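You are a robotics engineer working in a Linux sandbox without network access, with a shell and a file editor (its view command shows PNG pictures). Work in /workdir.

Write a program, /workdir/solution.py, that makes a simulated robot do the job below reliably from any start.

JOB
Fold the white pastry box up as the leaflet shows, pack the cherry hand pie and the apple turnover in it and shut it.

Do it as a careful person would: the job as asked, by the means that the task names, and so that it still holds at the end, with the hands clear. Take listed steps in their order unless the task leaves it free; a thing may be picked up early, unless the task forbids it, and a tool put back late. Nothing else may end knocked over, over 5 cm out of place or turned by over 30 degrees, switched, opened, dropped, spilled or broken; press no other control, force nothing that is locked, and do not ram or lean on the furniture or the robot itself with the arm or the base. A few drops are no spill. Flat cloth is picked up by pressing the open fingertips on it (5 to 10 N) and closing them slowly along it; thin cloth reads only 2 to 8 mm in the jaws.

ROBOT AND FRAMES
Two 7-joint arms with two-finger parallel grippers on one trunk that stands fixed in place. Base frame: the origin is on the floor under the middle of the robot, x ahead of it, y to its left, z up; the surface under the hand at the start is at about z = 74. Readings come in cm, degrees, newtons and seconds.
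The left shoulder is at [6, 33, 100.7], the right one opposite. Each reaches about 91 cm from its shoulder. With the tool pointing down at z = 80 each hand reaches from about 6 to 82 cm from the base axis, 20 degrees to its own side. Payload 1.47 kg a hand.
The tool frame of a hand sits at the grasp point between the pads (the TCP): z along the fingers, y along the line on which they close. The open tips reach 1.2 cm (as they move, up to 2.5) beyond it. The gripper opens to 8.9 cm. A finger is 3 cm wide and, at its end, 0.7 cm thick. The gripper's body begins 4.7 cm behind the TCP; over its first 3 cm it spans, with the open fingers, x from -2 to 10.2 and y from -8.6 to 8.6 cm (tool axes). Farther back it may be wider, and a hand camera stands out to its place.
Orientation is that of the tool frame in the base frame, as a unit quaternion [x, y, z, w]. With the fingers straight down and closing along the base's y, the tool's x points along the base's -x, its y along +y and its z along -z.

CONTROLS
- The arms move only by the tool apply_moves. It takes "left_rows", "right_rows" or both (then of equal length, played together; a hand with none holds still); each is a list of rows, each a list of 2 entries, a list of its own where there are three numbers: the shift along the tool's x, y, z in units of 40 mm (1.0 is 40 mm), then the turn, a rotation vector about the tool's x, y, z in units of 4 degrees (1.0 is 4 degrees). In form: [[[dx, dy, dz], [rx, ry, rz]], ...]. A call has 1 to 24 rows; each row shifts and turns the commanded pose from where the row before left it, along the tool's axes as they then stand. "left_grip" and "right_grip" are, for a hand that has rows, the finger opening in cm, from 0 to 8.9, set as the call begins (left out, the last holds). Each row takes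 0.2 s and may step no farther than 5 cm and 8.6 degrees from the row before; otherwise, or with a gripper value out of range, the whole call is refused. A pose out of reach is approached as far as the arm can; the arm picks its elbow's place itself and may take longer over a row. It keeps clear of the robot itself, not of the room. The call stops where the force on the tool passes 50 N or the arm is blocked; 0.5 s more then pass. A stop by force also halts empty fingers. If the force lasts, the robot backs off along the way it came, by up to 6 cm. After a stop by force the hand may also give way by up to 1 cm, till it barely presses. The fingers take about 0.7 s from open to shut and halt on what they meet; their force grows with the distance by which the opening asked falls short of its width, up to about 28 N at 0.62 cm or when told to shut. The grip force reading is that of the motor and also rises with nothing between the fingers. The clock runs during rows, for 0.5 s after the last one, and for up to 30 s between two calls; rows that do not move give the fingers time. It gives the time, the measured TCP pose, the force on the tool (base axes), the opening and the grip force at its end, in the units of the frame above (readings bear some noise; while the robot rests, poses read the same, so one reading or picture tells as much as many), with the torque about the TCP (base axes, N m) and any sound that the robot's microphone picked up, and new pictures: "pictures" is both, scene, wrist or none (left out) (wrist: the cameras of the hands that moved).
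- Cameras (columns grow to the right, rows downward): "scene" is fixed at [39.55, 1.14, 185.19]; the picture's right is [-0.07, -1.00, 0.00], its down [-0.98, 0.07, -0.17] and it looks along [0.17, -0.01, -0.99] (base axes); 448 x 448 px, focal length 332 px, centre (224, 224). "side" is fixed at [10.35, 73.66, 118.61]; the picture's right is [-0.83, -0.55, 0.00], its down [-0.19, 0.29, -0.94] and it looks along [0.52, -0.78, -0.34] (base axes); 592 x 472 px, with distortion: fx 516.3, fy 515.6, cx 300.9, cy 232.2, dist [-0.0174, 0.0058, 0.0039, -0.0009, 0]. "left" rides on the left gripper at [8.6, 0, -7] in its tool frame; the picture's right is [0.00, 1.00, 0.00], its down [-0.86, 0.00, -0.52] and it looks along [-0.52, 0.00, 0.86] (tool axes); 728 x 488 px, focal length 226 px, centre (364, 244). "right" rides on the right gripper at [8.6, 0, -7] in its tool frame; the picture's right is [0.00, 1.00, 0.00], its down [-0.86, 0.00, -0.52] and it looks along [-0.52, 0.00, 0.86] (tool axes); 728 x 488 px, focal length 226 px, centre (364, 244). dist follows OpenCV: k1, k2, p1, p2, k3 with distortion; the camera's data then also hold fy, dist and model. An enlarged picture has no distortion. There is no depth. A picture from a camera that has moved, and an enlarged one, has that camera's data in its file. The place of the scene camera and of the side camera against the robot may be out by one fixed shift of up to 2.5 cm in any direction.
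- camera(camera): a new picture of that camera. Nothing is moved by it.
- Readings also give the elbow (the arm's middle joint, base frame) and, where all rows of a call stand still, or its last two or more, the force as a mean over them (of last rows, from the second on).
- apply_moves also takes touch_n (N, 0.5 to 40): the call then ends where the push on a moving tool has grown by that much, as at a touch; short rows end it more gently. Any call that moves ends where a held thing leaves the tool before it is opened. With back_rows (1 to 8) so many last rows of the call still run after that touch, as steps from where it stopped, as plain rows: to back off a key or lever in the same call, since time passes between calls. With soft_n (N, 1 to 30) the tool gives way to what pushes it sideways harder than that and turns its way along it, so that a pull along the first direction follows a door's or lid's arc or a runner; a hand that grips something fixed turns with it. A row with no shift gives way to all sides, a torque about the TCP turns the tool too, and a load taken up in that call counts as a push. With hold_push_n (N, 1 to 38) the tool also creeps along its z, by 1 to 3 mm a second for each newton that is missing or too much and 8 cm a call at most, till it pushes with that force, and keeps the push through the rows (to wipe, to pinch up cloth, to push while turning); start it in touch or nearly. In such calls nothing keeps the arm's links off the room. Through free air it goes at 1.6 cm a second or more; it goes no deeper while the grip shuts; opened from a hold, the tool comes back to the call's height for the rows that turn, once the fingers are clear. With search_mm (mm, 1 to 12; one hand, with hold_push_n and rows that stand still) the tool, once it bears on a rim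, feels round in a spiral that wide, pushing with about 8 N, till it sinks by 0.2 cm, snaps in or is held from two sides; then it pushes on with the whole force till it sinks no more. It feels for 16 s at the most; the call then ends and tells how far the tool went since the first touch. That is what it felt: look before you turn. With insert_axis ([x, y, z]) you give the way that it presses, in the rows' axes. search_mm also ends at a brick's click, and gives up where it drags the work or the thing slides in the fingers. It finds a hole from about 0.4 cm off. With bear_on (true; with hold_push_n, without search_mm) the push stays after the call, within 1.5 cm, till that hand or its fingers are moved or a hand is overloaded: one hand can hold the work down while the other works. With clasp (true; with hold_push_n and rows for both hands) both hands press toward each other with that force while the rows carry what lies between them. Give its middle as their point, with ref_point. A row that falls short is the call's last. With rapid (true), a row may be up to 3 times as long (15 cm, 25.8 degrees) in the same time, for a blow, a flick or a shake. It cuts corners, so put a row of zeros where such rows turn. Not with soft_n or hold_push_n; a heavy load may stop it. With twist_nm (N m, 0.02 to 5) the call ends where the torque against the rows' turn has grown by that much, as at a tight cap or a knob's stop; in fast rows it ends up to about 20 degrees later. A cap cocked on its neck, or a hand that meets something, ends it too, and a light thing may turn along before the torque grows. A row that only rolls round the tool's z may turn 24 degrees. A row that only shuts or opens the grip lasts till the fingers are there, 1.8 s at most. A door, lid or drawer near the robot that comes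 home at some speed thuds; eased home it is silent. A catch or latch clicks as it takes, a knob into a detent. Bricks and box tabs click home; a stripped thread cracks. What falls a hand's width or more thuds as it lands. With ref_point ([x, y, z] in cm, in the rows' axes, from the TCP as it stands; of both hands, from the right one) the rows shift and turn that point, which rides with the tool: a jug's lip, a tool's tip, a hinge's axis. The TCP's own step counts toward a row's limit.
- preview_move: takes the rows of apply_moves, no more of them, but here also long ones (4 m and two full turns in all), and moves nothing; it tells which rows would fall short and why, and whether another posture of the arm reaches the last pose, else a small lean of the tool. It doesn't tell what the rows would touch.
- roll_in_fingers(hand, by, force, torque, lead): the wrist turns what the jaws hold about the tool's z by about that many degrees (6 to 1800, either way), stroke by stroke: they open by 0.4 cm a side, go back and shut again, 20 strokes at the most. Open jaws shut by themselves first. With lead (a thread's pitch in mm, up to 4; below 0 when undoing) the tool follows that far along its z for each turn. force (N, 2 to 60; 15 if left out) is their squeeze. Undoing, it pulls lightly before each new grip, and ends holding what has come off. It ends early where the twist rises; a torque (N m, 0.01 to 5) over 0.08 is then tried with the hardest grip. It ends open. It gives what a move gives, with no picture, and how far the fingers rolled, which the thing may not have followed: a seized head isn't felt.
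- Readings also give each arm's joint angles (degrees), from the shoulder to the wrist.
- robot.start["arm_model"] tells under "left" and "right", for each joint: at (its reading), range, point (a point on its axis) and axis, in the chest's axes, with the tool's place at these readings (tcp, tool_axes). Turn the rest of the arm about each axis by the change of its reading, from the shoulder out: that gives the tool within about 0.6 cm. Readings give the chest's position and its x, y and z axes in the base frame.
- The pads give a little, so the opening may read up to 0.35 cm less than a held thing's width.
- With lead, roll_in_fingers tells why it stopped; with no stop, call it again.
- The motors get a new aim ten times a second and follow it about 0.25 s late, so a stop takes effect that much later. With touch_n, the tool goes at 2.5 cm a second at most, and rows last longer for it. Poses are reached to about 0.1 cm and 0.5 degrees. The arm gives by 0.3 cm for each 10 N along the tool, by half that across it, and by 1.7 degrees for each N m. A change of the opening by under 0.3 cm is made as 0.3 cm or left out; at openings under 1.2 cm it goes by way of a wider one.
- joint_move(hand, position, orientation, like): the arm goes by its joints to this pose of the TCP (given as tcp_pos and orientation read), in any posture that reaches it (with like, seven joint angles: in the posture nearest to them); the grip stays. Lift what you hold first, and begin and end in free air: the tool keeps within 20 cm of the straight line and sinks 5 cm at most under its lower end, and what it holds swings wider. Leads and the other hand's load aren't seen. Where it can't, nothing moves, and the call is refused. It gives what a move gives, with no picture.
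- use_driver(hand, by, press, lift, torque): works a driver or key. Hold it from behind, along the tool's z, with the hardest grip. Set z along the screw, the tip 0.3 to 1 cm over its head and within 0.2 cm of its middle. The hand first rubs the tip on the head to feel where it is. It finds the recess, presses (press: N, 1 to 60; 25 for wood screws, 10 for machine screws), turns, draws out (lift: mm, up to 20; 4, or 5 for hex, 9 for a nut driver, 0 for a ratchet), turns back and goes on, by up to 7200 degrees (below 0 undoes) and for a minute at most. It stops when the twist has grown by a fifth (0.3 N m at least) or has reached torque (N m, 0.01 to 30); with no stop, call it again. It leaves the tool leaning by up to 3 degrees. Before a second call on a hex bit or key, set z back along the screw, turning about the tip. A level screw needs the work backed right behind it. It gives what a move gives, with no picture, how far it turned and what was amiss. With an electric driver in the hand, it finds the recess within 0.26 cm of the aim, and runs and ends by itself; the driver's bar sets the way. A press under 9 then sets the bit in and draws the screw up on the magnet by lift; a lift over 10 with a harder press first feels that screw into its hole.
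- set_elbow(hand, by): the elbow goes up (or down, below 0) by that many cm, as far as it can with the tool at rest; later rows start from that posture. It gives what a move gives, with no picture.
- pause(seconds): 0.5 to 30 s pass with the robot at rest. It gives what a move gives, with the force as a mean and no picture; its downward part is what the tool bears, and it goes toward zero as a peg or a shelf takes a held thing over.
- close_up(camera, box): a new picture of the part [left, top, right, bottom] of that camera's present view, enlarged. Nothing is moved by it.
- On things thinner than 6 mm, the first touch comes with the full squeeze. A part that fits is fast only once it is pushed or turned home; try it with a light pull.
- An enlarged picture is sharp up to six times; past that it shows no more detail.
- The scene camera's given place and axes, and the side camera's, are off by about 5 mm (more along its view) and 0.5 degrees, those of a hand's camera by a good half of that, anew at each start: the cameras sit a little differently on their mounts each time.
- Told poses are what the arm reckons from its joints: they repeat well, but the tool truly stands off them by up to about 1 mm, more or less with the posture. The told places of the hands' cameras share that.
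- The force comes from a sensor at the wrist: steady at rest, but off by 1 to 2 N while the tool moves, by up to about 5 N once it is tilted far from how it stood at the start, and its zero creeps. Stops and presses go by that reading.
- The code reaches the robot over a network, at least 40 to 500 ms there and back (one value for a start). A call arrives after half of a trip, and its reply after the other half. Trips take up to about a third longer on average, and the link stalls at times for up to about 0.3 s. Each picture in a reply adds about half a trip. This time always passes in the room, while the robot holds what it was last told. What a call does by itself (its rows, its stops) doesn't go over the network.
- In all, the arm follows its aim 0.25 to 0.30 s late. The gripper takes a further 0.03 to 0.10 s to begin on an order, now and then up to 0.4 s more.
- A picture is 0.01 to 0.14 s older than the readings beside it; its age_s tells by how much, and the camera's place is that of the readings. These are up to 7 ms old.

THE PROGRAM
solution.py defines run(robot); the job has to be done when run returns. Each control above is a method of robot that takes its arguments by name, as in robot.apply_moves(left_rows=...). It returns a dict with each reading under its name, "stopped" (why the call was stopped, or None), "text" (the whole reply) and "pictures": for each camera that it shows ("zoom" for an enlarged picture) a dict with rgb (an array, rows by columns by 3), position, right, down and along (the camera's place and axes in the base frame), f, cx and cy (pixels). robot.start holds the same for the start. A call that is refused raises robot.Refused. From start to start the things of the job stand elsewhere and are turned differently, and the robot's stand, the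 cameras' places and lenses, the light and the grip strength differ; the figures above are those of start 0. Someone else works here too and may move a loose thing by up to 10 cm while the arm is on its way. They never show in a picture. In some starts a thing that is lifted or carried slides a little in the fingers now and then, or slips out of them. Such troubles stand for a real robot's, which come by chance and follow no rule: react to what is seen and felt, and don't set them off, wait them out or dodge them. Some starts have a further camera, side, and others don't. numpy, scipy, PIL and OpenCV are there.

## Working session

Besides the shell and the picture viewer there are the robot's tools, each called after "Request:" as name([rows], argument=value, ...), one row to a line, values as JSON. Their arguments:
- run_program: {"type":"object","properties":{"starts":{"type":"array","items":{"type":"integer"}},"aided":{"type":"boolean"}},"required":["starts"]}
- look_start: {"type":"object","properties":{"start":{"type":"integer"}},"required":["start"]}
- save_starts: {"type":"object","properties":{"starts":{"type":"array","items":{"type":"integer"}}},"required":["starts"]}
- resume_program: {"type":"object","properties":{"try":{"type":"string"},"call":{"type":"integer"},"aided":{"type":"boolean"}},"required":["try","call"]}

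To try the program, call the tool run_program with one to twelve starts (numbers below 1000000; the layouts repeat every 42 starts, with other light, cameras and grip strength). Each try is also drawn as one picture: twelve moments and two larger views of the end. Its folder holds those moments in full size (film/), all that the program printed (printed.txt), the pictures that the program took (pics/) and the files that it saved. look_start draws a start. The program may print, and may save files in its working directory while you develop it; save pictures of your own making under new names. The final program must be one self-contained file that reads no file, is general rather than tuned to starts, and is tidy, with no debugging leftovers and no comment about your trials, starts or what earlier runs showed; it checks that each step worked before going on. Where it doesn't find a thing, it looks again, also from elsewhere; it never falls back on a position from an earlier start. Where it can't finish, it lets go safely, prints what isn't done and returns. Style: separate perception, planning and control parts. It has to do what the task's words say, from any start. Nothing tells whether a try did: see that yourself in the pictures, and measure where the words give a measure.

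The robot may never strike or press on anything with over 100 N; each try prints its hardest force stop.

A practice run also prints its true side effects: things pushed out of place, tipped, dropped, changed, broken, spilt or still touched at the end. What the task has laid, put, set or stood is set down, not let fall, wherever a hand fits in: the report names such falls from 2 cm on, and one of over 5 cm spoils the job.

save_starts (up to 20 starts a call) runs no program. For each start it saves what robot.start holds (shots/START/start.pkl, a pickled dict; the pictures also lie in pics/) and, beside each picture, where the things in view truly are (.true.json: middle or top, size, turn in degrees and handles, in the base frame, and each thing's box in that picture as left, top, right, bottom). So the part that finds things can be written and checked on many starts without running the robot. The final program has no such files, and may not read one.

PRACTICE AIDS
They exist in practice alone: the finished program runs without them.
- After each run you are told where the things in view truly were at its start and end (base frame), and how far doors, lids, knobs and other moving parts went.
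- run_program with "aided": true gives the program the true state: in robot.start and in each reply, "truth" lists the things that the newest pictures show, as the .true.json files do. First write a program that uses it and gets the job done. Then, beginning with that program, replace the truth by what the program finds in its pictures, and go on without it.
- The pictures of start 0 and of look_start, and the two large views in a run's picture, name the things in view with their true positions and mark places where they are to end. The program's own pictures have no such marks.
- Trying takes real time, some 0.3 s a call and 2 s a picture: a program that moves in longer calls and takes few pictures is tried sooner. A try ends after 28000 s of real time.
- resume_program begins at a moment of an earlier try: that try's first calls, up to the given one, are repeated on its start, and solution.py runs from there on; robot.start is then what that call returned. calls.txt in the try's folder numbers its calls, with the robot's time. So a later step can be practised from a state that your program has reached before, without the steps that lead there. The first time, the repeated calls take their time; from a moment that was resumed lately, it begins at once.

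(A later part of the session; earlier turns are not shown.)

```bash
cd /workdir; cat src/d_plan.py
```

```text
# ======================================================================
# Planning
# ======================================================================

Stations = namedtuple("Stations", "tray lid packing")

UPRIGHT_REACH = 68.5
SLOT_U, SLOT_V = 3.6, -0.8
SURVEY_PLACES = (27.0, 15.0, 40.0)

# How far (cm, degrees) the box may lie from its station.
ROUGHLY, AT_THE_EDGE, DRAGGED, CARRIED = (4.0, 12.0), (2.0, 6.0), (1.3, 3.0), (0.7, 2.5)


def plan_stations(edge, table, sense):
    """Where the box lies while the tray is folded, while the lid is lifted, and from then on.

    At the first two the near panels hang over the table's edge, so that a finger
    gets under them.  The nearer the edge is, the farther the lid has to lie from
    the shoulder of the hand that lifts it.
    """
    def station(x, y, heading=90.0):
        return Box((x, sense * y, table), sense * heading)

    return Stations(tray=station(edge + 10.8, np.interp(edge, [27.0, 42.0], [-1.0, -8.0])),
                    lid=station(edge + 9.8, np.interp(edge, [27.0, 32.0, 37.0, 42.0], [-37.0, -33.0, -25.0, -12.0])),
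                    packing=station(edge + np.interp(edge, [34.0, 42.0], [12.5, 10.5]),
                                    np.interp(edge, [27.0, 42.0], [-10.0, 3.0]),
                                    np.interp(edge, [36.0, 42.0], [90.0, 95.0])))


def blank_areas(box):
    """Rectangles (box, u range, v range) that cover the flat blank."""
    return [(box, (-14.6, 14.6), (-14.6, 14.6)), (box, (-13.5, 13.5), (14.6, 31.5)), (box, (-8.7, 8.7), (-20.2, 36.2))]


def work_areas(blank, stations):
    """Rectangles on the table over which the card or the fingers pass."""
    areas = [area for share in np.linspace(0.2, 1.0, 5) for area in blank_areas(blank.towards(stations.tray, share))]
    areas += [(stations.tray, (-15.0, 19.0), (-14.0, 14.0)), (stations.tray, (-3.0, 3.0), (-26.0, 0.0))]
    return areas + lid_areas(stations.tray, stations)


def lid_areas(box, stations):
    """Rectangles over which the card or the fingers pass once the tray is folded."""
    places = [box.towards(stations.lid, 0.5), stations.lid, stations.lid.towards(stations.packing, 0.5), stations.packing]
    areas = [area for place in places
             for area in ((place, (-9.5, 9.5), (-11.0, 36.2)), (place, (-13.5, 13.5), (15.0, 31.5)))]
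    return areas + [(stations.packing, (0.0, 16.0), (25.0, 36.0)), (stations.packing, (-3.0, 3.0), (-26.0, 43.0))]


def clearance(points, areas):
    """How far some points stay from the nearest of some rectangles."""
    gaps = []
    for box, across, along in areas:
        u, v, _ = box.local(points).T
        gaps.append(np.hypot(u - np.clip(u, *across), v - np.clip(v, *along)).min())
    return min(gaps)


def parking_spot(arm, pastry, areas, edge):
    """The nearest spot in reach that is clear of the work and of the things at the back of the table."""
    room = np.array([(x, y, 0.0) for x in (-2.6, 2.6) for y in (-4.8, 0.0, 4.8)])
    spots = [np.array([edge + depth, arm.side * y, pastry.centre[2]])
             for depth in np.arange(8.0, 33.1, 1.0) for y in np.arange(20.0, 50.1, 2.0)]
    best = max((spot for spot in spots if arm.reach(spot) < UPRIGHT_REACH - 0.5),
               key=lambda spot: (min(clearance(spot + room, areas), 3.0), -np.linalg.norm(spot - pastry.centre)))
    return Pastry(pastry.name, best, np.cross(UP, AHEAD))


def drag_spots(blank, goal, front, rear, edge):
    """For each hand a spot on the blank that it can press on all the way to the goal."""
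    def usable(arm, spot):
        return all(point[0] > edge + 3.0 and arm.reach(point) < UPRIGHT_REACH
                   for point in (blank.at(*spot), goal.at(*spot)))

    flat = [(u, v) for v in (-17.0, -12.0, -7.0) for u in (0.0, -6.0, 6.0)]
    choices = {front: flat if blank.angles[SIDE[FAR]] < 45.0 else [(0.0, -3.0), (0.0, 1.0)],
               rear: [(u, v) for v in (27.0, 22.0, 17.0) for u in (0.0, 6.0, -6.0)]}
    spots = {arm: next((spot for spot in options if usable(arm, spot)), None) for arm, options in choices.items()}
    if None in spots.values():
        raise Trouble("the blank lies out of reach")
    return spots


def sweep(first, last, step):
    return np.linspace(first, last, int(np.ceil(abs(last - first) / step)) + 1)


def survey_pose(arm, y):
    """A pose from which a hand's camera sees its half of the table."""
    return np.array([45.0, arm.side * y, 112.0]), aim(leaning(-AHEAD, 34.0), AHEAD)


def within_reach(arm, point):
    """The nearest point at the same height that a hand reaches with its fingers pointing down."""
    limit = np.sqrt((UPRIGHT_REACH - 2.0) ** 2 - (point[2] - TABLE_HEIGHT) ** 2)
    return point - unit(level(point - arm.shoulder)) * max(0.0, arm.reach(point) - limit)


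def look_pose(arm, box, v, height):
    """A pose from which a hand's camera sees the whole width of the box."""
    return within_reach(arm, box.at(-1.6, v, height)), aim(-UP, box.u)


def study_pose(arm, point, spin):
    """A pose over a point, with the camera turned off the way in which the arm reaches out."""
    return within_reach(arm, point), aim(-UP, turn(UP, spin) @ level(point - arm.shoulder))


def peer_pose(arm, point, distance=16.0):
    """A pose with the fingers pointing at a spot on the table."""
    outward = unit(level(point - arm.shoulder))
    fingers = leaning(-outward, np.interp(arm.reach(point), [62.0, 88.0], [0.0, 35.0]))
    return point - distance * fingers, aim(fingers, outward)


def fold_pose(hinge, inward, length, angle, tilt, camera, depth=1.5, floor=None):
    """The tool pose that holds a panel at an angle with the blade's narrow side.

    The panel turns about a level crease through `hinge`, towards `inward`.  Its
    edge rests on the blade `depth` above the end till the panel lies along the
    blade; from there on the blade's corner bears on its face.  `camera` is +1
    if the camera leads and -1 if it trails.  The blade stays above `floor`.
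    """
    panel = -inward * cosd(angle) + UP * sind(angle)
    outside = -inward * sind(angle) - UP * cosd(angle)
    fingers = leaning(-inward, tilt)
    corner = hinge + length * panel + CARD / 2 * outside
    if angle >= 90 - tilt:
        corner = corner - depth * panel
    elif floor is None:
        corner = corner + depth * fingers
    else:
        corner = corner + min(depth, (corner[2] - floor - 2 * BLADE_HALF_WIDTH * sind(tilt)) / cosd(tilt)) * fingers
    return pose_at(corner, aim(fingers, camera * inward), (camera * BLADE_HALF_WIDTH, 0.0, TIP))


def blank_lift_pose(box, angle):
    """The blade under the near edge of the blank, which turns about the far side's crease."""
    pose = fold_pose(box.at(HALF_U, 4.0, CARD / 2), box.u, 2 * HALF_U + SIDE_HEIGHT, angle, 20.0, 1, 1.8)
    return shifted(pose, 0.15 * box.u)


def side_pose(box, side, angle):
    """The blade against a side wall."""
    hinge = box.at(side * HALF_U, -4.0 * side, CARD / 2)
    if side == FAR:
        return fold_pose(hinge, -box.u, SIDE_HEIGHT, angle, 0.0, -1, floor=box.origin[2] + 0.2)
    tilt = np.interp(angle, [90.0, 150.0], [20.0, 0.0])
    return shifted(fold_pose(hinge, box.u, SIDE_HEIGHT, angle, tilt, 1), 0.15 * (angle < 62) * box.u)


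def upright_pose(box, side, distance):
    """The blade at a distance from where a side wall stands when it is upright."""
    return pose_at(box.at(side * (HALF_U + CARD / 2 + BLADE_HALF_WIDTH + distance), -4.0, 3.0), aim(-UP, box.u))


def ear_pose(box, side, end, angle):
    """The blade against an ear, along the ear's crease."""
    outward, onward, slope = side * box.u, end * box.v, box.angles[SIDE[side]]
    crease = outward * cosd(slope) + UP * sind(slope)
    inward = -outward * sind(slope) + UP * cosd(slope)
    ear = onward * cosd(angle) + inward * sind(angle)
    outside = onward * sind(angle) - inward * cosd(angle)
    axes = aim(-crease, box.u)
    reach = BLADE_HALF_WIDTH * abs(outside @ axes[:, 0]) + 1.2 * abs(outside @ axes[:, 1])
    root = box.at(side * HALF_U, end * EAR_V, CARD / 2)
    return pose_at(root + 3.0 * crease + 3.6 * ear + (reach + CARD / 2) * outside, axes)


def side_grip(box):
    """The jaws astride the near side, and the way up that side."""
    slope = box.angles[SIDE[NEAR]]
    upward = box.along(-cosd(slope), 0.0, sind(slope))
    return (box.at(-HALF_U, 3.0) + 4.2 * upward, aim(-upward * cosd(25.0) - box.v * sind(25.0), box.v)), upward


def front_wall_pose(box, angle):
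    """The blade against the end of the front wall, while the inner wall is still in line with it."""
    return fold_pose(box.at(0.0, -HALF_V, CARD / 2), box.v, 11.0, angle, 20.0, -1, 1.8, box.origin[2] + 0.2)


def inner_wall_grip(box, front, bend, distance=5.6):
    """The jaws astride the inner wall, which is bent against the front wall."""
    point = box.at(0.0, -HALF_V, CARD / 2)
    for length, angle in ((WALL_HEIGHT, front), (RIM, front + bend / 2), (distance, front + bend)):
        point = point + length * box.rising(180.0 - angle)
    return point, aim(leaning(-box.v, 90.0 - front - bend), box.u)


def jaw_pose(box, finger, v, w, gap, tilt=0.0):
    """Open jaws across the front wall, with the inner (+1) or outer (-1) finger's end at a place."""
    axes = aim(leaning(-box.v, tilt), box.u)
    return pose_at(box.at(5.0, v, w), axes, (0.0, finger * np.sign(axes[:, 1] @ box.v) * gap / 2, TIP))


def rim_press_pose(box):
    """The blade just over the rim of the front wall, clear of the hand that holds that wall."""
    return pose_at(box.at(-5.2, -8.45, 7.0), aim(leaning(box.along(-0.7, 0.7), 28.0), -box.v))


def tray_grip(box):
    """The jaws astride the locked front wall."""
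    return box.at(0.0, -HALF_V + RIM / 2, 5.0), aim(-UP, box.u)


def lid_slope(box):
    """The slope of the line from the back wall's foot to the lid's end."""
    return box.angles["back wall"] + 0.76 * box.angles["lid"]


def lid_point(box, slope, u, v, above=0.0):
    """A point of the lid while it is in line with the back wall."""
    return box.at(u, HALF_V, CARD / 2) + (v - HALF_V) * box.rising(slope) + above * box.rising(slope + 90.0)


def lid_lift_pose(box, slope):
    """The blade under the front edge of the near wing, which hangs over the table's edge."""
    away, tilt = box.along(-0.34, 0.94), 38.0
    axes = aim(leaning(away, tilt), -away)
    share = np.clip((slope - (78.0 - tilt)) / 12.0, 0.0, 1.0)
    beyond = (1 - share) * axes[:, 2] + share * unit(0.3 * box.u - box.rising(slope))
    return pose_at(lid_point(box, slope, -12.4, 29.7, -CARD / 2) + 2.0 * beyond, axes, (BLADE_HALF_WIDTH, 0.0, TIP))


def lid_press_pose(box, slope):
    """The blade on the inside of the lid."""
    axes = aim(leaning(-box.v, 20.0), box.u)
    spot = (0.0, -FINGER_THICKNESS * np.sign(axes[:, 1] @ box.v), TIP)
    return pose_at(lid_point(box, slope, 0.0, 19.0, 0.1), axes, spot)


def wing_pose(box, side, angle):
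    """The blade against a wing of the lid, which lies flat on the table."""
    tilt = np.interp(angle, [60.0, 130.0], [22.0, 0.0]) if side == NEAR else 0.0
    floor = box.origin[2] + 0.15 if side == FAR else None
    hinge = box.at(side * LID_HALF_U, 27.0, CARD / 2)
    return fold_pose(hinge, -side * box.u, WING_HEIGHT, angle, tilt, -side, 1.6, floor)


def wing_grip(box, angle):
    """The jaws astride the end of the far wing, with the fingers along its crease."""
    slope = lid_slope(box)
    outward = box.u * cosd(angle) + box.rising(slope + 90.0) * sind(angle)
    return lid_point(box, slope, LID_HALF_U, 30.0) + 3.2 * outward, aim(-box.rising(slope), outward)


def flap_grip(box, angle):
    """The jaws astride the flap; the hand stays steep enough to be clear of the table."""
    slope = lid_slope(box)
    return (lid_point(box, slope, 0.0, FLAP_V) + 4.0 * box.rising(slope + angle),
            aim(-box.rising(max(slope + angle, 28.0)), box.u))


def lid_end_pose(box, slope):
    """The blade under the end of the lid."""
    hinge = box.at(0.0, HALF_V, CARD / 2)
    return fold_pose(hinge, -box.v, FLAP_V - HALF_V, slope, 45.0, 1, 1.0, box.origin[2] + 0.3)


def lid_face_pose(box, back, lid, distance, tilt, camera=1):
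    """The blade's corner on the outside of the lid; `camera` is +1 if the camera leads and -1 if it trails."""
    slope = back + lid
    point = (box.at(0.0, HALF_V, CARD / 2) + WALL_HEIGHT * box.rising(back) + distance * box.rising(slope)
             + CARD / 2 * box.rising(slope - 90.0))
    return pose_at(point, aim(leaning(box.v, tilt), -camera * box.v), (camera * BLADE_HALF_WIDTH, 0.0, TIP))


def tuck_pose(box, lid, flap):
    """The blade's corner on the outside of the flap, with the back wall upright."""
    point = (box.at(0.0, HALF_V, CARD / 2 + WALL_HEIGHT) + LID_LENGTH * box.rising(90.0 + lid)
             + 1.8 * box.rising(90.0 + lid + flap) + CARD / 2 * box.rising(lid + flap))
    return pose_at(point, aim(leaning(-box.v, 20.0), -box.v), (-BLADE_HALF_WIDTH, 0.0, TIP))


def backstop_pose(box, end):
    """The blade's corner against the outside of the front or back wall."""
    height, tilt = (3.0, 40.0) if end == FRONT else (4.3, 22.0)
    return pose_at(box.at(0.0, end * (HALF_V + 0.17), height), aim(leaning(end * box.v, tilt), end * box.v),
                   (-BLADE_HALF_WIDTH, 0.0, TIP))


def pastry_grip(arm, pastry, twist=0.0):
    """The jaws astride a pastry, with the wrist as near to a twist as its stop allows."""
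    poses = [(pastry.centre + 2.6 * UP, aim(-UP, sign * pastry.direction)) for sign in (1, -1)]
    return min(poses, key=lambda pose: abs(arm.twist(*pose) - np.clip(twist, -55.0, 55.0)))


def rake_path(arm, pastry):
    """Two poses between which the parted fingers draw a far pastry into reach."""
    outward = unit(level(pastry.centre - arm.shoulder))
    behind = pastry.centre + (np.max((pastry.outline - pastry.centre) @ outward) + 1.4) * outward
    tilt = np.interp(arm.reach(behind), [75.0, 86.0, 90.0], [25.0, 48.0, 60.0])
    start = pose_at(behind + 0.7 * UP, aim(leaning(-outward, tilt), outward), (-BLADE_HALF_WIDTH, 0.0, TIP))
    return start, shifted(start, -(arm.reach(pastry.centre) - UPRIGHT_REACH + 5.0) * outward)


def way_into(box, start, slot):
    """Points over the table from a pastry to its slot, round the upright lid, and how many of them lie low."""
    u, v, _ = box.local(start)
    if max(abs(u), abs(v)) < HALF_U + 7.0 and v < HALF_V:
        return [start, slot], 1
    if v > 8.0:
        low = [box.at(17.2, v)] if u < 17.2 and v > 21.0 else []
        return [start, *low, box.at(17.2, 8.0), box.at(14.8, 1.8), box.at(8.8, SLOT_V), slot], 2 + len(low)
    share = (HALF_U + 7.0) / max(abs(u), abs(v))
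    return [start, box.at(share * u, min(share * v, 1.8)), slot], 2
```

```bash
cd /workdir; sed -n 1,340p src/e_job.py
```

```text
# ======================================================================
# The job
# ======================================================================


class Job:
    """The steps of the job.  The front hand works at the front wall, the rear hand at the lid."""

    def __init__(self, robot):
        self.body = Body(robot)
        self.eyes = Eyes(self.body)
        self.table = TABLE_HEIGHT
        self.box = self.edge = self.stations = self.station = self.front = self.rear = self.holder = None
        self.pastries = {}
        self.free, self.loose = set(CREASES), set()
        self.steps = [
            ("finding the blank and the pastries", self.survey),
            ("laying the blank at the table's edge", lambda: self.place(self.stations.tray, DRAGGED)),
            ("folding the sides up", self.fold_sides),
            ("turning the ears in", self.fold_ears),
            ("raising the front wall", self.raise_front_wall),
            ("locking the inner wall", self.lock_inner_wall),
            ("raising the back wall", self.raise_back_wall),
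            ("folding the lid's wings and flap", self.fold_lid),
            ("standing the lid up", self.stand_lid),
            (f"packing the {PIE}", lambda: self.pack(PIE)),
            (f"packing the {TURNOVER}", lambda: self.pack(TURNOVER)),
            ("shutting the box", self.shut)]

    # ----- means that many steps share -----

    def angle(self, crease):
        return self.box.angles[crease]

    def expect(self, angles):
        """Note where some creases should stand now; the next look measures them afresh."""
        self.box.angles.update(angles)
        self.loose.update(angles)

    def other(self, arm):
        return self.rear if arm is self.front else self.front

    def withdraw(self, *arms):
        """Take some hands to where they look at the box."""
        standing = self.angle("back wall") > 30.0 and self.angle("lid") < 80.0
        height = 33.0 if standing else 25.0
        if self.holder in arms:
            self.holder = None
        self.body.withdraw({arm: look_pose(arm, self.box, -21.0 if arm is self.front else 20.0, height) for arm in arms},
                           self.table + height - 8.0)

    def overlook(self, y):
        """Take both hands to where they see the whole table."""
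        self.holder = None
        self.body.withdraw({arm: survey_pose(arm, y) for arm in self.body.arms}, self.table + 33.0)

    def look(self, *arms):
        """Measure the box from above with some hands, by default with those that do not hold it."""
        arms = arms or [arm for arm in self.body.arms if arm is not self.holder]
        box = self.measure(arms)
        if box is None and len(arms) < 2:
            box = self.measure(self.body.arms)
        if box is None:
            self.overlook(SURVEY_PLACES[0])
            found = self.eyes.search(self.box, self.free, self.eyes.overview())
            if found is None:
                raise Trouble("the box is not to be seen")
            self.box = found
            box = self.measure(self.body.arms) or found
        self.box, self.loose = box, set()

    def measure(self, arms):
        self.withdraw(*arms)
        return self.eyes.measure(self.box, self.loose, self.free, [self.eyes.view(arm.name) for arm in arms])

    def hold(self, arm):
        """Pin the base to the table with one hand, and measure the box with the other."""
        if self.holder is not arm:
            end = FRONT if arm is self.front else BACK
            self.press(arm, pose_at(self.box.at(0.0, 4.0 * end), aim(leaning(end * self.box.v, 22.0), end * self.box.v)))

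    def press(self, arm, pose, force=20.0):
        """Press on the card with one hand, and measure the box with the other."""
        other = self.other(arm)
        if self.holder is other:
            self.withdraw(other)
        self.holder = None
        arm.travel(shifted(pose, 1.1 * UP), self.table + 15.0, grip=0.0)
        arm.bear(force)
        self.holder, spot = arm, self.box.local(pose[0] + TIP * pose[1][:, 2])
        self.look()
        if self.holder is not arm or np.linalg.norm(level(self.box.local(arm.tip) - spot)) > 2.5:
            raise Trouble("the box moved away under the hand")

    def back_off(self):
        """Part the fingers and lift the hands, the upper one first, each towards its own shoulder."""
        self.holder = None
        for arm in sorted(self.body.arms, key=lambda arm: -arm.tip[2]):
            position, _ = arm.pose
            homeward = unit(level(arm.shoulder - position)) * np.clip(arm.reach(position) - 40.0, 0.0, 8.0)
            rise = np.clip(self.table + 33.0 - position[2], 0.0, 16.0) * UP
            arm.stay(3, grip=float(np.clip(arm.gap + 1.2, 3.0, 8.9)))
            try:
                arm.move([shifted(arm.pose, 0.5 * rise), shifted(arm.pose, rise + homeward)], 2.0)
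            except Trouble:
                arm.straighten((position + rise + homeward, aim(-UP, AHEAD)))

    def repeat(self, action, done, failure, tries=3):
        """Do something till the box shows that it has worked."""
        for attempt in range(tries):
            if done():
                return
            try:
                action(attempt)
            except Trouble as trouble:
                print(f"Trying again, as {trouble}.")
                self.back_off()
                self.loose.update(self.free)
                self.look(*self.body.arms)
        if not done():
            raise Trouble(failure)

    def work(self, action, done, failure, slack=ROUGHLY, tries=3):
        """Repeat an action for which the box has to lie at its station."""
        def in_place(attempt):
            self.place(self.station, slack)
            action(attempt)

        self.repeat(in_place, done, failure, tries)

    # ----- moving the box -----

    def lies_at(self, station, slack):
        return all(np.less(self.box.offset(station), slack))

    def place(self, station, slack):
        """Slide the box to a station unless it lies near enough, with the pastries out of its way."""
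        self.station = station
        if self.lies_at(station, slack):
            return
        locked = not self.free & TRAY
        slide, near, areas = (self.carry, CARRIED, lid_areas) if locked else (self.drag, DRAGGED, work_areas)
        self.clear(areas(self.box, self.stations))
        self.look()
        self.repeat(lambda _: slide(station), lambda: self.lies_at(station, near), "the box does not slide", 5)

    def clear(self, areas):
        """Move the pastries out of some areas."""
        waiting = [name for name in self.pastries if not self.packed(name)]
        self.overlook(SURVEY_PLACES[0])
        found = self.eyes.pastries(self.eyes.overview(), self.pastries, self.table)
        for name in waiting:
            self.pastries[name] = found.get(name, self.pastries[name])
        for name in waiting:
            for _ in range(3):
                if clearance(self.pastries[name].outline, areas) > 1.5:
                    break
                self.park(name, areas)

    def drag(self, station):
        """Slide the blank with both hands pressed on it."""
        blank = self.box
        spots = drag_spots(blank, station, self.front, self.rear, self.edge)

        def poses(box, height):
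            return {arm: pose_at(box.at(*spot, height), aim(-UP, box.u)) for arm, spot in spots.items()}

        self.body.move({arm: arm.route(pose, self.table + 12.0) for arm, pose in poses(blank, 2.0).items()})
        self.body.move({arm: [pose] for arm, pose in poses(blank, 0.6).items()}, SLOW)
        self.body.move({arm: [arm.pose] for arm in spots}, settle=3, hold_push_n=15.0)
        way = [poses(blank.towards(station, share), 0.0) for share in np.linspace(0.2, 1.0, 5)]
        self.body.move({arm: [(level(stop[arm][0]) + arm.pose[0][2] * UP, stop[arm][1]) for stop in way]
                        for arm in spots}, 1.0, hold_push_n=15.0)
        self.box = blank.towards(station)
        self.look()

    def carry(self, station):
        """Slide the box by its locked front wall."""
        box, arm = self.box, self.front
        rearmost = max(box, station, key=lambda place: place.origin @ box.v)
        self.rear.move(self.rear.route(look_pose(self.rear, rearmost, 24.0, 33.0), self.table + 33.0))
        arm.move(arm.route(shifted(tray_grip(box), 5.0 * UP), self.table + 12.0), grip=4.0)
        if arm.move(tray_grip(box), SLOW, touch_n=6.0):
            raise Trouble("the fingers do not get astride the front wall")
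        arm.stay(grip=0.0)
        arm.move(tray_grip(station), 1.5)
        arm.stay(grip=3.0)
        arm.shift(6.0 * UP)
        self.box = box.towards(station)
        self.look()

    # ----- getting ready -----

    def survey(self):
        """Find the blank, the pastries and the table's edge."""
        for y in SURVEY_PLACES:
            self.overlook(y)
            views = self.eyes.overview()
            self.box = self.box or self.eyes.search(Box(self.table * UP, 90.0), (), views)
            self.pastries = self.eyes.pastries(views, self.pastries, self.table)
            if self.box and len(self.pastries) == 2:
                break
        else:
            raise Trouble("they are not all to be seen")
        self.front, self.rear = self.body.arms[::-self.box.sense]
        self.feel_table()
        self.stations = plan_stations(self.edge, self.table, self.box.sense)
        self.calibrate()

    def feel_table(self):
        """Touch the table's near edge and its top, away from the blank."""
        areas = blank_areas(self.box)
        y = max((-2.0, 2.0, -10.0, 10.0, -18.0, 18.0),
                key=lambda y: min(8.0, clearance([(x, y, 0.0) for x in range(22, 42, 4)], areas)))
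        arm, axes = self.body.right if y > 0 else self.body.left, aim(-UP, AHEAD)
        aside = self.other(arm)
        self.body.move({arm: arm.route(pose_at([22.0, y, self.table + 2.0], axes), self.table + 15.0),
                        aside: aside.route(survey_pose(aside, 35.0), self.table + 15.0)})
        if arm.shift(-3.0 * UP, SLOW, touch_n=3.0) or not arm.shift(28.0 * AHEAD, SLOW, touch_n=3.0):
            raise Trouble("the table's edge is not to be felt")
        arm.shift(-0.6 * AHEAD, SLOW)
        arm.shift(1.2 * AHEAD, 0.1, touch_n=2.0)
        self.edge = arm.tip[0] + BLADE_HALF_WIDTH
        arm.move([shifted(arm.pose, shift) for shift in (-AHEAD, 2.0 * UP - AHEAD, 2.0 * UP + 2.5 * AHEAD)], STEADY)
        if not arm.shift(-2.0 * UP, 0.1, touch_n=2.0):
            raise Trouble("the table's top is not to be felt")
        if abs(arm.tip[2] - self.table) > 0.25:
            self.table = self.box.origin[2] = arm.tip[2]
        self.body.table_corner = (self.edge, self.table)

    def calibrate(self):
        """Look at the flat blank from several sides, to learn how the hands' cameras sit."""
        for _ in range(3):
            views = []
            for spin, height in ((70.0, 14.0), (-70.0, 14.0), (0.0, 24.0)):
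                self.body.move({arm: arm.route(study_pose(arm, self.box.at(0.0, v, height), spin), self.table + 14.0)
                                for arm, v in ((self.front, -12.0), (self.rear, 26.0))})
                views += [self.eyes.view(arm.name) for arm in self.body.arms]
            blank = self.eyes.calibrate(self.box, views)
            if blank:
                self.box = blank
                return
            self.look()
        print("The views of the blank do not agree; the cameras are taken as told.")

    # ----- the tray -----

    def fold_sides(self):
        def crease_far_side(attempt):
            """Lift the rest of the blank against the far side, which then stands off the table."""
            self.press(self.front, pose_at(self.box.at(12.3, -5.0), aim(leaning(-self.box.v, 15.0), self.box.u)), 15.0)
            box, top = self.box, 55.0 + 10.0 * attempt
            self.rear.travel(shifted(blank_lift_pose(box, 0.0), -1.7 * box.u), self.table + 10.0)
            self.rear.move([blank_lift_pose(box, angle) for angle in sweep(0.0, top, 2.0)], 1.0, settle=2)
            self.rear.move([blank_lift_pose(box, angle) for angle in sweep(top, 0.0, 3.5)], 1.5)
            self.rear.shift(-2.0 * box.u)
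            self.expect({SIDE[FAR]: 19.0})
            self.look(*self.body.arms)

        def fold(side, attempt):
            arm = self.front if side == FAR else self.rear
            self.hold(self.other(arm))
            box, start = self.box, min(self.angle(SIDE[side]), 70.0)
            arm.travel(shifted(side_pose(box, side, start), 1.5 * side * box.u), self.table + 10.0)
            arm.move([side_pose(box, side, angle) for angle in sweep(start, 172.0, 6.0)], 1.0, settle=8 + 15 * attempt)
            arm.move([side_pose(box, side, angle) for angle in sweep(172.0, 76.0, 10.0)], 1.5)
            self.expect({SIDE[side]: 88.0, EAR[side, FRONT]: -34.0, EAR[side, BACK]: -34.0})
            self.look()

        self.work(crease_far_side, lambda: self.angle(SIDE[FAR]) > 12.0, "the far side stays flat", AT_THE_EDGE)
        for side, slack in ((FAR, ROUGHLY), (NEAR, AT_THE_EDGE)):
            self.work(lambda attempt: fold(side, attempt), lambda: self.angle(SIDE[side]) > 78.0,
                      f"the {SIDE[side]} does not stay up", slack)

    def fold_ear(self, side, end, top, rest, dwell):
        """Sweep an ear in past its place; it springs back to about `rest`."""
        arm = self.front if end == FRONT else self.rear
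        self.hold(self.other(arm))
        box, start = self.box, self.angle(EAR[side, end]) - 30.0
        arm.travel(ear_pose(box, side, end, start), self.table + 10.0)
        arm.move([ear_pose(box, side, end, angle) for angle in sweep(start, top, 10.0)], STEADY, settle=dwell)
        arm.move([ear_pose(box, side, end, angle) for angle in sweep(top, rest - 12.0, 12.0)], 1.5)
        self.expect({EAR[side, end]: rest, SIDE[side]: self.angle(SIDE[side])})
        self.look()

    def fold_ears(self):
        for end in (BACK, FRONT):
            for side in (NEAR, FAR):
                self.work(lambda attempt: self.fold_ear(side, end, 152.0, 79.0, 2 + 10 * attempt),
                          lambda: self.angle(EAR[side, end]) > 65.0, f"the {EAR[side, end]} does not stay in")

    def raise_front_wall(self):
        def crease(attempt):
            """Tip the tray up against the front wall, which then stands off the table."""
            self.press(self.front, pose_at(self.box.at(0.0, -13.0), aim(leaning(-self.box.v, 15.0), self.box.u)), 15.0)
            box, top = self.box, 42.0 + 8.0 * attempt
            grip, upward = side_grip(box)

            def tipped(first, last):
                return [swung(grip, box.at(0.0, -HALF_V, CARD / 2), np.cross(box.v, UP), angle)
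                        for angle in sweep(first, last, 4.0)]

            self.rear.move(self.rear.route(shifted(grip, 5.0 * upward), self.table + 12.0), grip=4.0)
            self.rear.move(grip, 1.5)
            self.rear.stay(grip=0.0)
            self.rear.move(tipped(0.0, top), STEADY, settle=3)
            self.rear.move(tipped(top, 12.0), 1.5)
            self.holder = None
            self.front.shift(box.along(0.0, -4.0, 9.0))
            self.rear.move(tipped(12.0, 0.0), 1.5)
            self.rear.stay(grip=3.0)
            self.rear.shift(7.0 * upward)
            self.expect({"front wall": 14.0, SIDE[NEAR]: self.angle(SIDE[NEAR])})
            self.look()

        def lift(attempt):
            self.hold(self.rear)
            box, start = self.box, self.angle("front wall")
            self.front.travel(shifted(front_wall_pose(box, start), -2.0 * box.v), self.table + 14.0)
            self.front.move([front_wall_pose(box, angle) for angle in sweep(start, 90.0, 5.0)], STEADY,
                            settle=2 + 10 * attempt)
            self.front.shift(box.along(0.0, -9.0, 2.0), 2.0)
            self.expect({"front wall": 41.0})
            self.look()

        self.work(crease, lambda: self.angle("front wall") > 8.0, "the front wall stays flat")
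        self.work(lift, lambda: self.angle("front wall") > 33.0, "the front wall does not stay up")

    def lock_inner_wall(self):
        def bend(attempt):
            """Pinch the inner wall and turn it against the front wall."""
            self.hold(self.rear)
            box, arm = self.box, self.front
            front, start = self.angle("front wall") + 3.0, self.angle("rim") + self.angle("inner wall")

            def turning(first, last, count):
                return [inner_wall_grip(box, *angles) for angles in np.linspace(first, last, count)]

            arm.move(arm.route(inner_wall_grip(box, front, start, 11.0), self.table + 16.0), grip=4.5)
            arm.move(inner_wall_grip(box, front, start), 1.5)
```

```bash
cd /workdir; sed -n 340,660p src/e_job.py
```

```text
            arm.move(inner_wall_grip(box, front, start), 1.5)
            arm.stay(grip=0.0)
            arm.move(turning((front, start), (23.0, 89.0), 14), 1.0, settle=10 + 10 * attempt)
            arm.move(turning((23.0, 89.0), (40.0, 45.0), 6), 1.0)
            arm.stay(grip=4.0)
            arm.move(inner_wall_grip(box, 40.0, 45.0, 10.0), 2.0)
            self.expect({"front wall": 41.0, "rim": 0.0, "inner wall": 40.0})
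            self.look(*self.body.arms)

        def square(side):
            """Push a side upright, so that its ear does not stand in the inner wall's way."""
            self.front.travel(upright_pose(self.box, side, 2.5), self.table + 14.0)
            self.front.move(upright_pose(self.box, side, -0.25), SLOW, settle=8)
            self.front.move(upright_pose(self.box, side, 1.5), STEADY)
            self.expect({SIDE[side]: 89.0, EAR[side, FRONT]: 87.0})

        def roll(_):
            """Roll the inner wall over the ears with one hand and press its tabs home with the other."""
            self.hold(self.rear)
            for side in (NEAR, FAR):
                square(side)
            self.look()
            box, arm, self.body.clicks = self.box, self.front, 0
            arm.travel(jaw_pose(box, 1, -17.0, 7.2, 4.4, 28.0), self.table + 16.0, grip=4.4)
            over = ((-10.0, 7.6, 30.0), (-7.5, 7.0, 35.0), (-5.7, 6.7, 33.0), (-5.3, 5.0, 22.0),
                    (-5.1, 4.0, 15.0), (-5.0, 3.0, 10.0), (-5.0, 2.3, 5.0))
            if arm.move([jaw_pose(box, 1, v, w, 4.4, tilt) for v, w, tilt in over], SLOW, touch_n=16.0):
                raise Trouble("the inner wall catches on the ears")
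            for gap, v, w in ((3.2, -9.4, 1.8), (2.2, -9.4, 1.6), (1.3, -9.3, 1.5), (0.75, -9.15, 1.5)):
                arm.move(jaw_pose(box, -1, v, w, gap), 0.5, grip=gap, settle=2)
            press_tabs(box)
            arm.stay(2, grip=3.0)
            arm.shift(8.0 * UP)
            self.box.angles.update(dict.fromkeys(TRAY, 90.0))
            self.expect({"front wall": 90.0, "rim": 90.0, "inner wall": 90.0})
            self.look()

        def press_tabs(box):
            """Press on the rim while the jaws shut, to bring the tabs over their slots, and part, to let them in."""
            self.holder, pusher = None, rim_press_pose(box)
            aside = shifted(pusher, box.along(-3.0, 10.0, 5.0))
            self.rear.move(self.rear.route(aside, self.table + 14.0))
            self.rear.move([shifted(pusher, 2.0 * UP), pusher], 2.5)
            self.rear.shift(-1.8 * UP, 0.15, touch_n=3.0)
            for _ in range(12):
                self.rear.shift(-0.3 * UP, 0.15, settle=1)
                for gap in (0.0, 0.95):
                    if not clicked() and self.rear.force[2] > 14.0:
                        self.front.stay(4, grip=gap)
                if clicked() or self.rear.force[2] > 36.0:
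                    break
            self.rear.move([shifted(pusher, UP), aside], 2.0)

        def clicked():
            return self.body.clicks >= 2

        self.work(bend, lambda: self.angle("rim") + self.angle("inner wall") > 28.0, "the inner wall stays straight")
        self.work(roll, lambda: clicked() and self.angle("front wall") > 82.0, "the tabs do not click home")
        self.box.angles.update(dict.fromkeys(TRAY, 90.0))
        self.free -= TRAY

    # ----- the lid -----

    def raise_back_wall(self):
        def lift(attempt):
            self.hold(self.front)
            box, arm, start = self.box, self.rear, max(0.0, self.angle("back wall") - 4.0)
            arm.travel(shifted(lid_lift_pose(box, start), box.along(-1.0, 2.8)), self.table + 8.0 + 0.4 * start)
            arm.move([lid_lift_pose(box, slope) for slope in sweep(start, 92.0, 3.5)], STEADY, settle=15 + 20 * attempt)
            arm.move([lid_lift_pose(box, slope) for slope in sweep(92.0, 35.0, 6.0)], 1.5)
            arm.shift(box.along(-3.0, 5.0))
            self.expect({"back wall": 27.0})
            self.look()

        for side in (NEAR, FAR):
            self.work(lambda attempt: self.fold_ear(side, BACK, 168.0, 94.0, 10 + 15 * attempt),
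                      lambda: self.angle(EAR[side, BACK]) > 86.0, f"the {EAR[side, BACK]} does not stay in")
        self.station = self.stations.lid
        self.work(lift, lambda: self.angle("back wall") > 17.0, "the back wall falls flat again", CARRIED)

    def turn_panel(self, crease, grip, top, rest):
        """Pinch a panel of the raised lid and turn it about its crease; it springs back to about `rest`."""
        self.hold(self.front)
        box, arm, start = self.box, self.rear, self.angle(crease)
        first = grip(box, start)
        arm.move(arm.route(shifted(first, -7.0 * first[1][:, 2]), self.table + 18.0), grip=5.0)
        arm.move(first, 1.5)
        arm.stay(grip=0.0)
        arm.move([grip(box, angle) for angle in sweep(start, top, 7.0)], 1.0, settle=5)
        arm.move([grip(box, angle) for angle in sweep(top, rest, 8.0)], 1.0)
        arm.stay(2, grip=3.5)
        arm.shift(-6.0 * arm.pose[1][:, 2], 2.0)
        self.expect({crease: rest})
        self.look()

    def fold_lid(self):
        def limp_wings():
            return [side for side in (NEAR, FAR) if self.angle(WING[side]) < 88.0]

        def fold_wings(attempt):
            """Lay the lid flat on the table with one hand and sweep its wings over with the other."""
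            box, arm, slope = self.box, self.rear, lid_slope(self.box)
            arm.move(arm.route(look_pose(arm, box, 30.0, 18.0), self.table + 18.0))
            self.holder = None
            self.front.move(self.front.route(lid_press_pose(box, slope + 15.0), self.table + 16.0))
            self.front.move([lid_press_pose(box, angle) for angle in sweep(slope + 15.0, 3.0, 6.0)], SLOW)
            self.front.bear(15.0)
            for side in limp_wings():
                start = max(0.0, self.angle(WING[side]) - 10.0)
                arm.travel(shifted(wing_pose(box, side, start), 2.0 * side * box.u), self.table + 12.0)
                arm.move([wing_pose(box, side, angle) for angle in sweep(start, 172.0, 6.0)], 1.0, settle=8 + 20 * attempt)
                arm.move([wing_pose(box, side, angle) for angle in sweep(172.0, 70.0, 10.0)], 1.5)
                self.expect({WING[side]: 95.0})
            arm.shift(box.along(0.0, 2.0, 15.0))
            self.front.move([lid_press_pose(box, angle) for angle in sweep(8.0, 40.0, 8.0)], STEADY)
            self.expect({"back wall": 0.8 * self.angle("back wall")})
            self.look()

        self.work(lambda attempt: self.turn_panel(WING[FAR], wing_grip, 85.0, 44.0),
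                  lambda: self.angle(WING[FAR]) > 28.0, "the far wing stays flat")
        self.work(lambda attempt: self.turn_panel("flap", flap_grip, 110.0 + 10.0 * attempt, 60.0),
                  lambda: self.angle("flap") > 48.0, "the flap does not stay up")
        self.work(fold_wings, lambda: not limp_wings(), "the wings do not stay up", DRAGGED)

    def steady_tray(self):
        """Set the front hand against the front wall, so that the tray does not slide when the lid is pushed."""
        stop = backstop_pose(self.box, FRONT)
        self.front.travel(shifted(stop, -1.5 * self.box.v), self.table + 14.0)
        self.front.move(stop, SLOW)

    def stand_lid(self):
        def crease(attempt):
            """Push the lid over the tray and let it come back."""
            box, arm, slope = self.box, self.rear, min(lid_slope(self.box), 42.0) - 2.0
            self.steady_tray()
            arm.travel(shifted(lid_end_pose(box, slope), 5.0 * box.v), self.table + max(22.0, 0.6 * lid_slope(box)))
            over = [(back, 3.0, 14.6, 40.0) for back in sweep(50.0, 90.0, 4.0)]
            over += [(90.0, lid, 12.0, np.interp(lid, [0.0, 60.0], [40.0, 20.0])) for lid in sweep(3.0, 70.0, 3.0)]
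            arm.move([lid_end_pose(box, angle) for angle in sweep(slope, 45.0, 4.0)]
                     + [lid_face_pose(box, *place) for place in over], 1.2, settle=2)
            arm.stay(5 + 9 * attempt)
            arm.move([lid_face_pose(box, *place) for place in np.linspace(over[-1], (40.0, 30.0, 12.0, 40.0), 10)], 1.5)
            arm.shift(4.0 * box.v)
            self.front.shift(-1.5 * box.v)
            self.expect({"back wall": 46.0, "lid": 37.0})
            self.look()

        self.station = self.stations.packing
        self.work(crease, lambda: self.angle("back wall") + self.angle("lid") > 62.0, "the lid does not stay up", CARRIED)

    # ----- the pastries -----

    def hand_for(self, pastry):
        return min(self.body.arms, key=lambda arm: arm.reach(pastry.centre))

    def spot(self, name, arm):
        """Look for a pastry from where a hand is, and then from elsewhere.  Gives all pastries that show with it."""
        found = self.eyes.pastries([self.eyes.view(arm.name)], self.pastries, self.table, self.pastries[name].centre)
        for y in SURVEY_PLACES:
            if name in found:
                break
            self.overlook(y)
            found = self.eyes.pastries(self.eyes.overview(), self.pastries, self.table)
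        if name not in found:
            raise Trouble(f"the {name} is not to be seen")
        return found

    def stays_put(self, name, arm, distance):
        """Look for a pastry from over it.  Returns whether it still lies there, with the hand at the ready."""
        before, (position, _) = self.pastries[name], arm.pose
        self.pastries[name] = self.spot(name, arm)[name]
        return max(map(np.linalg.norm, (self.pastries[name].centre - before.centre, arm.pose[0] - position))) < distance

    def height_over(self, point):
        """The height at which a hand may go to a point."""
        by_lid = self.angle("back wall") > 30.0 and np.linalg.norm(level(point - self.box.at(0.0, 5.0))) < 22.0
        return self.table + (33.0 if by_lid else 12.0)

    def pick(self, name, twist):
        """Take a pastry up gently, drawing it into reach first.  Returns the hand that holds it."""
        for _ in range(8):
            pastry = self.pastries[name]
            arm = self.hand_for(pastry)
            if arm.reach(pastry.centre) > UPRIGHT_REACH:
                arm.move(arm.route(peer_pose(arm, pastry.centre), self.table + 12.0), grip=3.0)
                if self.stays_put(name, arm, 3.0):
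                    self.rake(arm, name)
                continue
            above = shifted(pastry_grip(arm, pastry, twist(arm)), 10.0 * UP)
            arm.move(arm.route(above, self.height_over(pastry.centre)), grip=7.2)
            if not self.stays_put(name, arm, 2.5):
                continue
            grip = pastry_grip(arm, self.pastries[name], arm.twist(*arm.pose))
            arm.move(arm.glide(arm.pose, shifted(grip, 3.0 * UP)), 2.5)
            if not arm.move(grip, SLOW, touch_n=2.5) and arm.close_gently(6.1, 9):
                return arm
            arm.stay(grip=7.2)
            arm.shift(10.0 * UP)
        raise Trouble(f"the {name} cannot be taken up")

    def rake(self, arm, name):
        pastry = self.pastries[name]
        start, end = rake_path(arm, pastry)
        arm.move(arm.route(shifted(start, 2.5 * UP), self.table + 6.0))
        if not arm.move(start, SLOW, touch_n=2.5):
            arm.move(end, 1.0)
            self.pastries[name] = pastry._replace(centre=pastry.centre + 0.85 * (end[0] - start[0]))
            arm.shift(1.5 * unit(start[0] - end[0]) + 0.5 * UP, 2.0)
        arm.shift(4.0 * UP)

    def set_down(self, arm, name, points, low, direction, floor):
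        """Carry the held pastry along some points and lay it down.  Only the first `low` points lie low."""
        position, axes = arm.pose
        turned = arm.glide((position, axes), (level(points[low - 1]) + position[2] * UP, aim(-UP, direction)))
        stops = [level(point) + position[2] * UP for point in points]
        path = [(position + 1.2 * UP, axes)]
        length = np.cumsum([0.0] + [np.linalg.norm(b - a) for a, b in zip(stops[:low - 1], stops[1:low])])
        for share, (_, attitude) in zip(np.arange(1, len(turned) + 1) / len(turned), turned):
            place = [np.interp(share * length[-1], length, column) for column in np.transpose(stops[:low])]
            path.append((place + (1.2 if low > 1 else 7.0) * UP, attitude))
        if low < len(points):
            path += [(stop + 7.0 * UP, turned[-1][1]) for stop in stops[low - 1:]]
        try:
            arm.move(path, 2.0, loaded=True)
            arm.move((stops[-1] + floor * UP, turned[-1][1]), 1.0, loaded=True)
        except Trouble as trouble:
            print(f"The {name} was not carried all the way, as {trouble}.")
            if arm.squeeze > 0.8:
                arm.move((level(arm.pose[0]) + (position[2] + CARD) * UP, arm.pose[1]), SLOW, touch_n=2.5)
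        arm.stay(2, grip=arm.gap + 1.0)
        self.pastries[name] = Pastry(name, level(arm.pose[0]) + self.table * UP, arm.pose[1][:, 0])
        arm.shift(11.0 * UP, 2.5)
        self.pastries.update(self.spot(name, arm))

    def park(self, name, areas):
        arm = self.pick(name, lambda hand: 0.0)
        spot = parking_spot(arm, self.pastries[name], areas + blank_areas(self.box), self.edge)
        direction = pastry_grip(arm, spot, arm.twist(*arm.pose))[1][:, 0]
        self.set_down(arm, name, [arm.pose[0], spot.centre], 2, direction, 0.05)

    def packed(self, name):
        return np.abs(self.box.local(self.pastries[name].outline)[:, :2]).max() < 8.0

    def pack(self, name):
        def put_in(_):
            box = self.box
            taken = [box.local(self.pastries[other].centre)[0] for other in self.pastries
                     if other != name and self.packed(other)]
            from_behind = box.local(self.pastries[name].centre)[1] > 0.0
            slot = box.at(SLOT_U * (-np.sign(taken[0]) if taken else 1 if from_behind else -1), SLOT_V)
            self.overlook(38.0)
            arm = self.pick(name, lambda hand: hand.twist(slot, aim(-UP, -box.v)))
            self.set_down(arm, name, *way_into(box, arm.pose[0], slot), -box.v, CARD + 0.05)

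        self.work(put_in, lambda: self.packed(name), f"the {name} is not in the box", tries=4)

    # ----- shutting -----

    def is_shut(self):
        return self.angle("back wall") > 80.0 and self.angle("lid") > 85.0

    def lower_lid(self):
        """Push the back wall upright first, so that the wings pass the ears, and then the lid over the tray."""
        box, back, lid = self.box, self.angle("back wall"), self.angle("lid")
        tilt = max(22.0, 102.0 - back - lid)
        way = [*np.linspace((back, lid, 2.0, tilt), (90.0, max(lid, 48.0), 2.0, 22.0), 10),
               (90.0, max(lid, 60.0), 3.5, 20.0), (90.0, 66.0, 6.0, 20.0), (90.0, 66.0, 12.0, 20.0)]
        path = [lid_face_pose(box, *place, camera=-1) for place in way]
        self.steady_tray()
        self.rear.travel(shifted(path[0], 3.5 * box.v), self.table + 33.0)
        if self.rear.move(path, 0.8, settle=2, touch_n=25.0):
            raise Trouble("the wings catch on the tray")

    def shut(self):
        def tuck(_):
            self.look(*self.body.arms)
            self.stand_lid()
            self.place(self.station, ROUGHLY)
            box = self.box
            self.lower_lid()
            self.front.shift(box.along(0.0, -4.0, 10.0))
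            self.front.move(tuck_pose(box, 62.0, 40.0))
            self.front.move([tuck_pose(box, 66.0, flap) for flap in sweep(50.0, 72.0, 4.0)], SLOW)
            stop = backstop_pose(box, BACK)
            self.rear.move([shifted(self.rear.pose, box.along(0.0, 4.0, 4.0)), shifted(stop, box.along(0.0, 2.0, 8.0)),
                            shifted(stop, 2.0 * box.v)])
            self.rear.move(stop, 0.5)
            way = ((66.0, 90.0), (68.0, 104.0), (76.0, 104.0), (81.0, 100.0), (81.0, 88.0))
            self.front.move([tuck_pose(box, lid, flap) for lid, flap in way], 0.3, settle=1)
            self.front.shift(box.along(0.0, -2.0, 0.2), 0.5)
            self.rear.shift(box.along(0.0, 6.0, 8.0))
            self.front.shift(box.along(0.0, -3.0, 9.0))
            self.front.move([pose_at(box.at(0.0, -6.0, height), aim(-UP, -box.v)) for height in (14.0, 10.0)])
            self.front.move(pose_at(box.at(0.0, -6.0, 5.3), aim(-UP, -box.v)), 0.3, touch_n=8.0)
            self.expect({"back wall": 88.0, "lid": 92.0, "flap": 87.0})
            self.look()

        for name in self.pastries:
            self.pack(name)
        self.repeat(tuck, self.is_shut, "the lid does not stay shut")

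    def let_go(self):
        try:
            self.back_off()
        except Trouble as trouble:
            print(f"The hands are not clear, as {trouble}.")


def run(robot):
    job = Job(robot)
    for index, (_, step) in enumerate(job.steps):
        try:
            step()
        except Trouble as trouble:
            job.let_go()
            print(f"Stopped, as {trouble}. Not done: {'; '.join(name for name, _ in job.steps[index:])}.")
            return
    print("The box is folded, packed and shut.")
```

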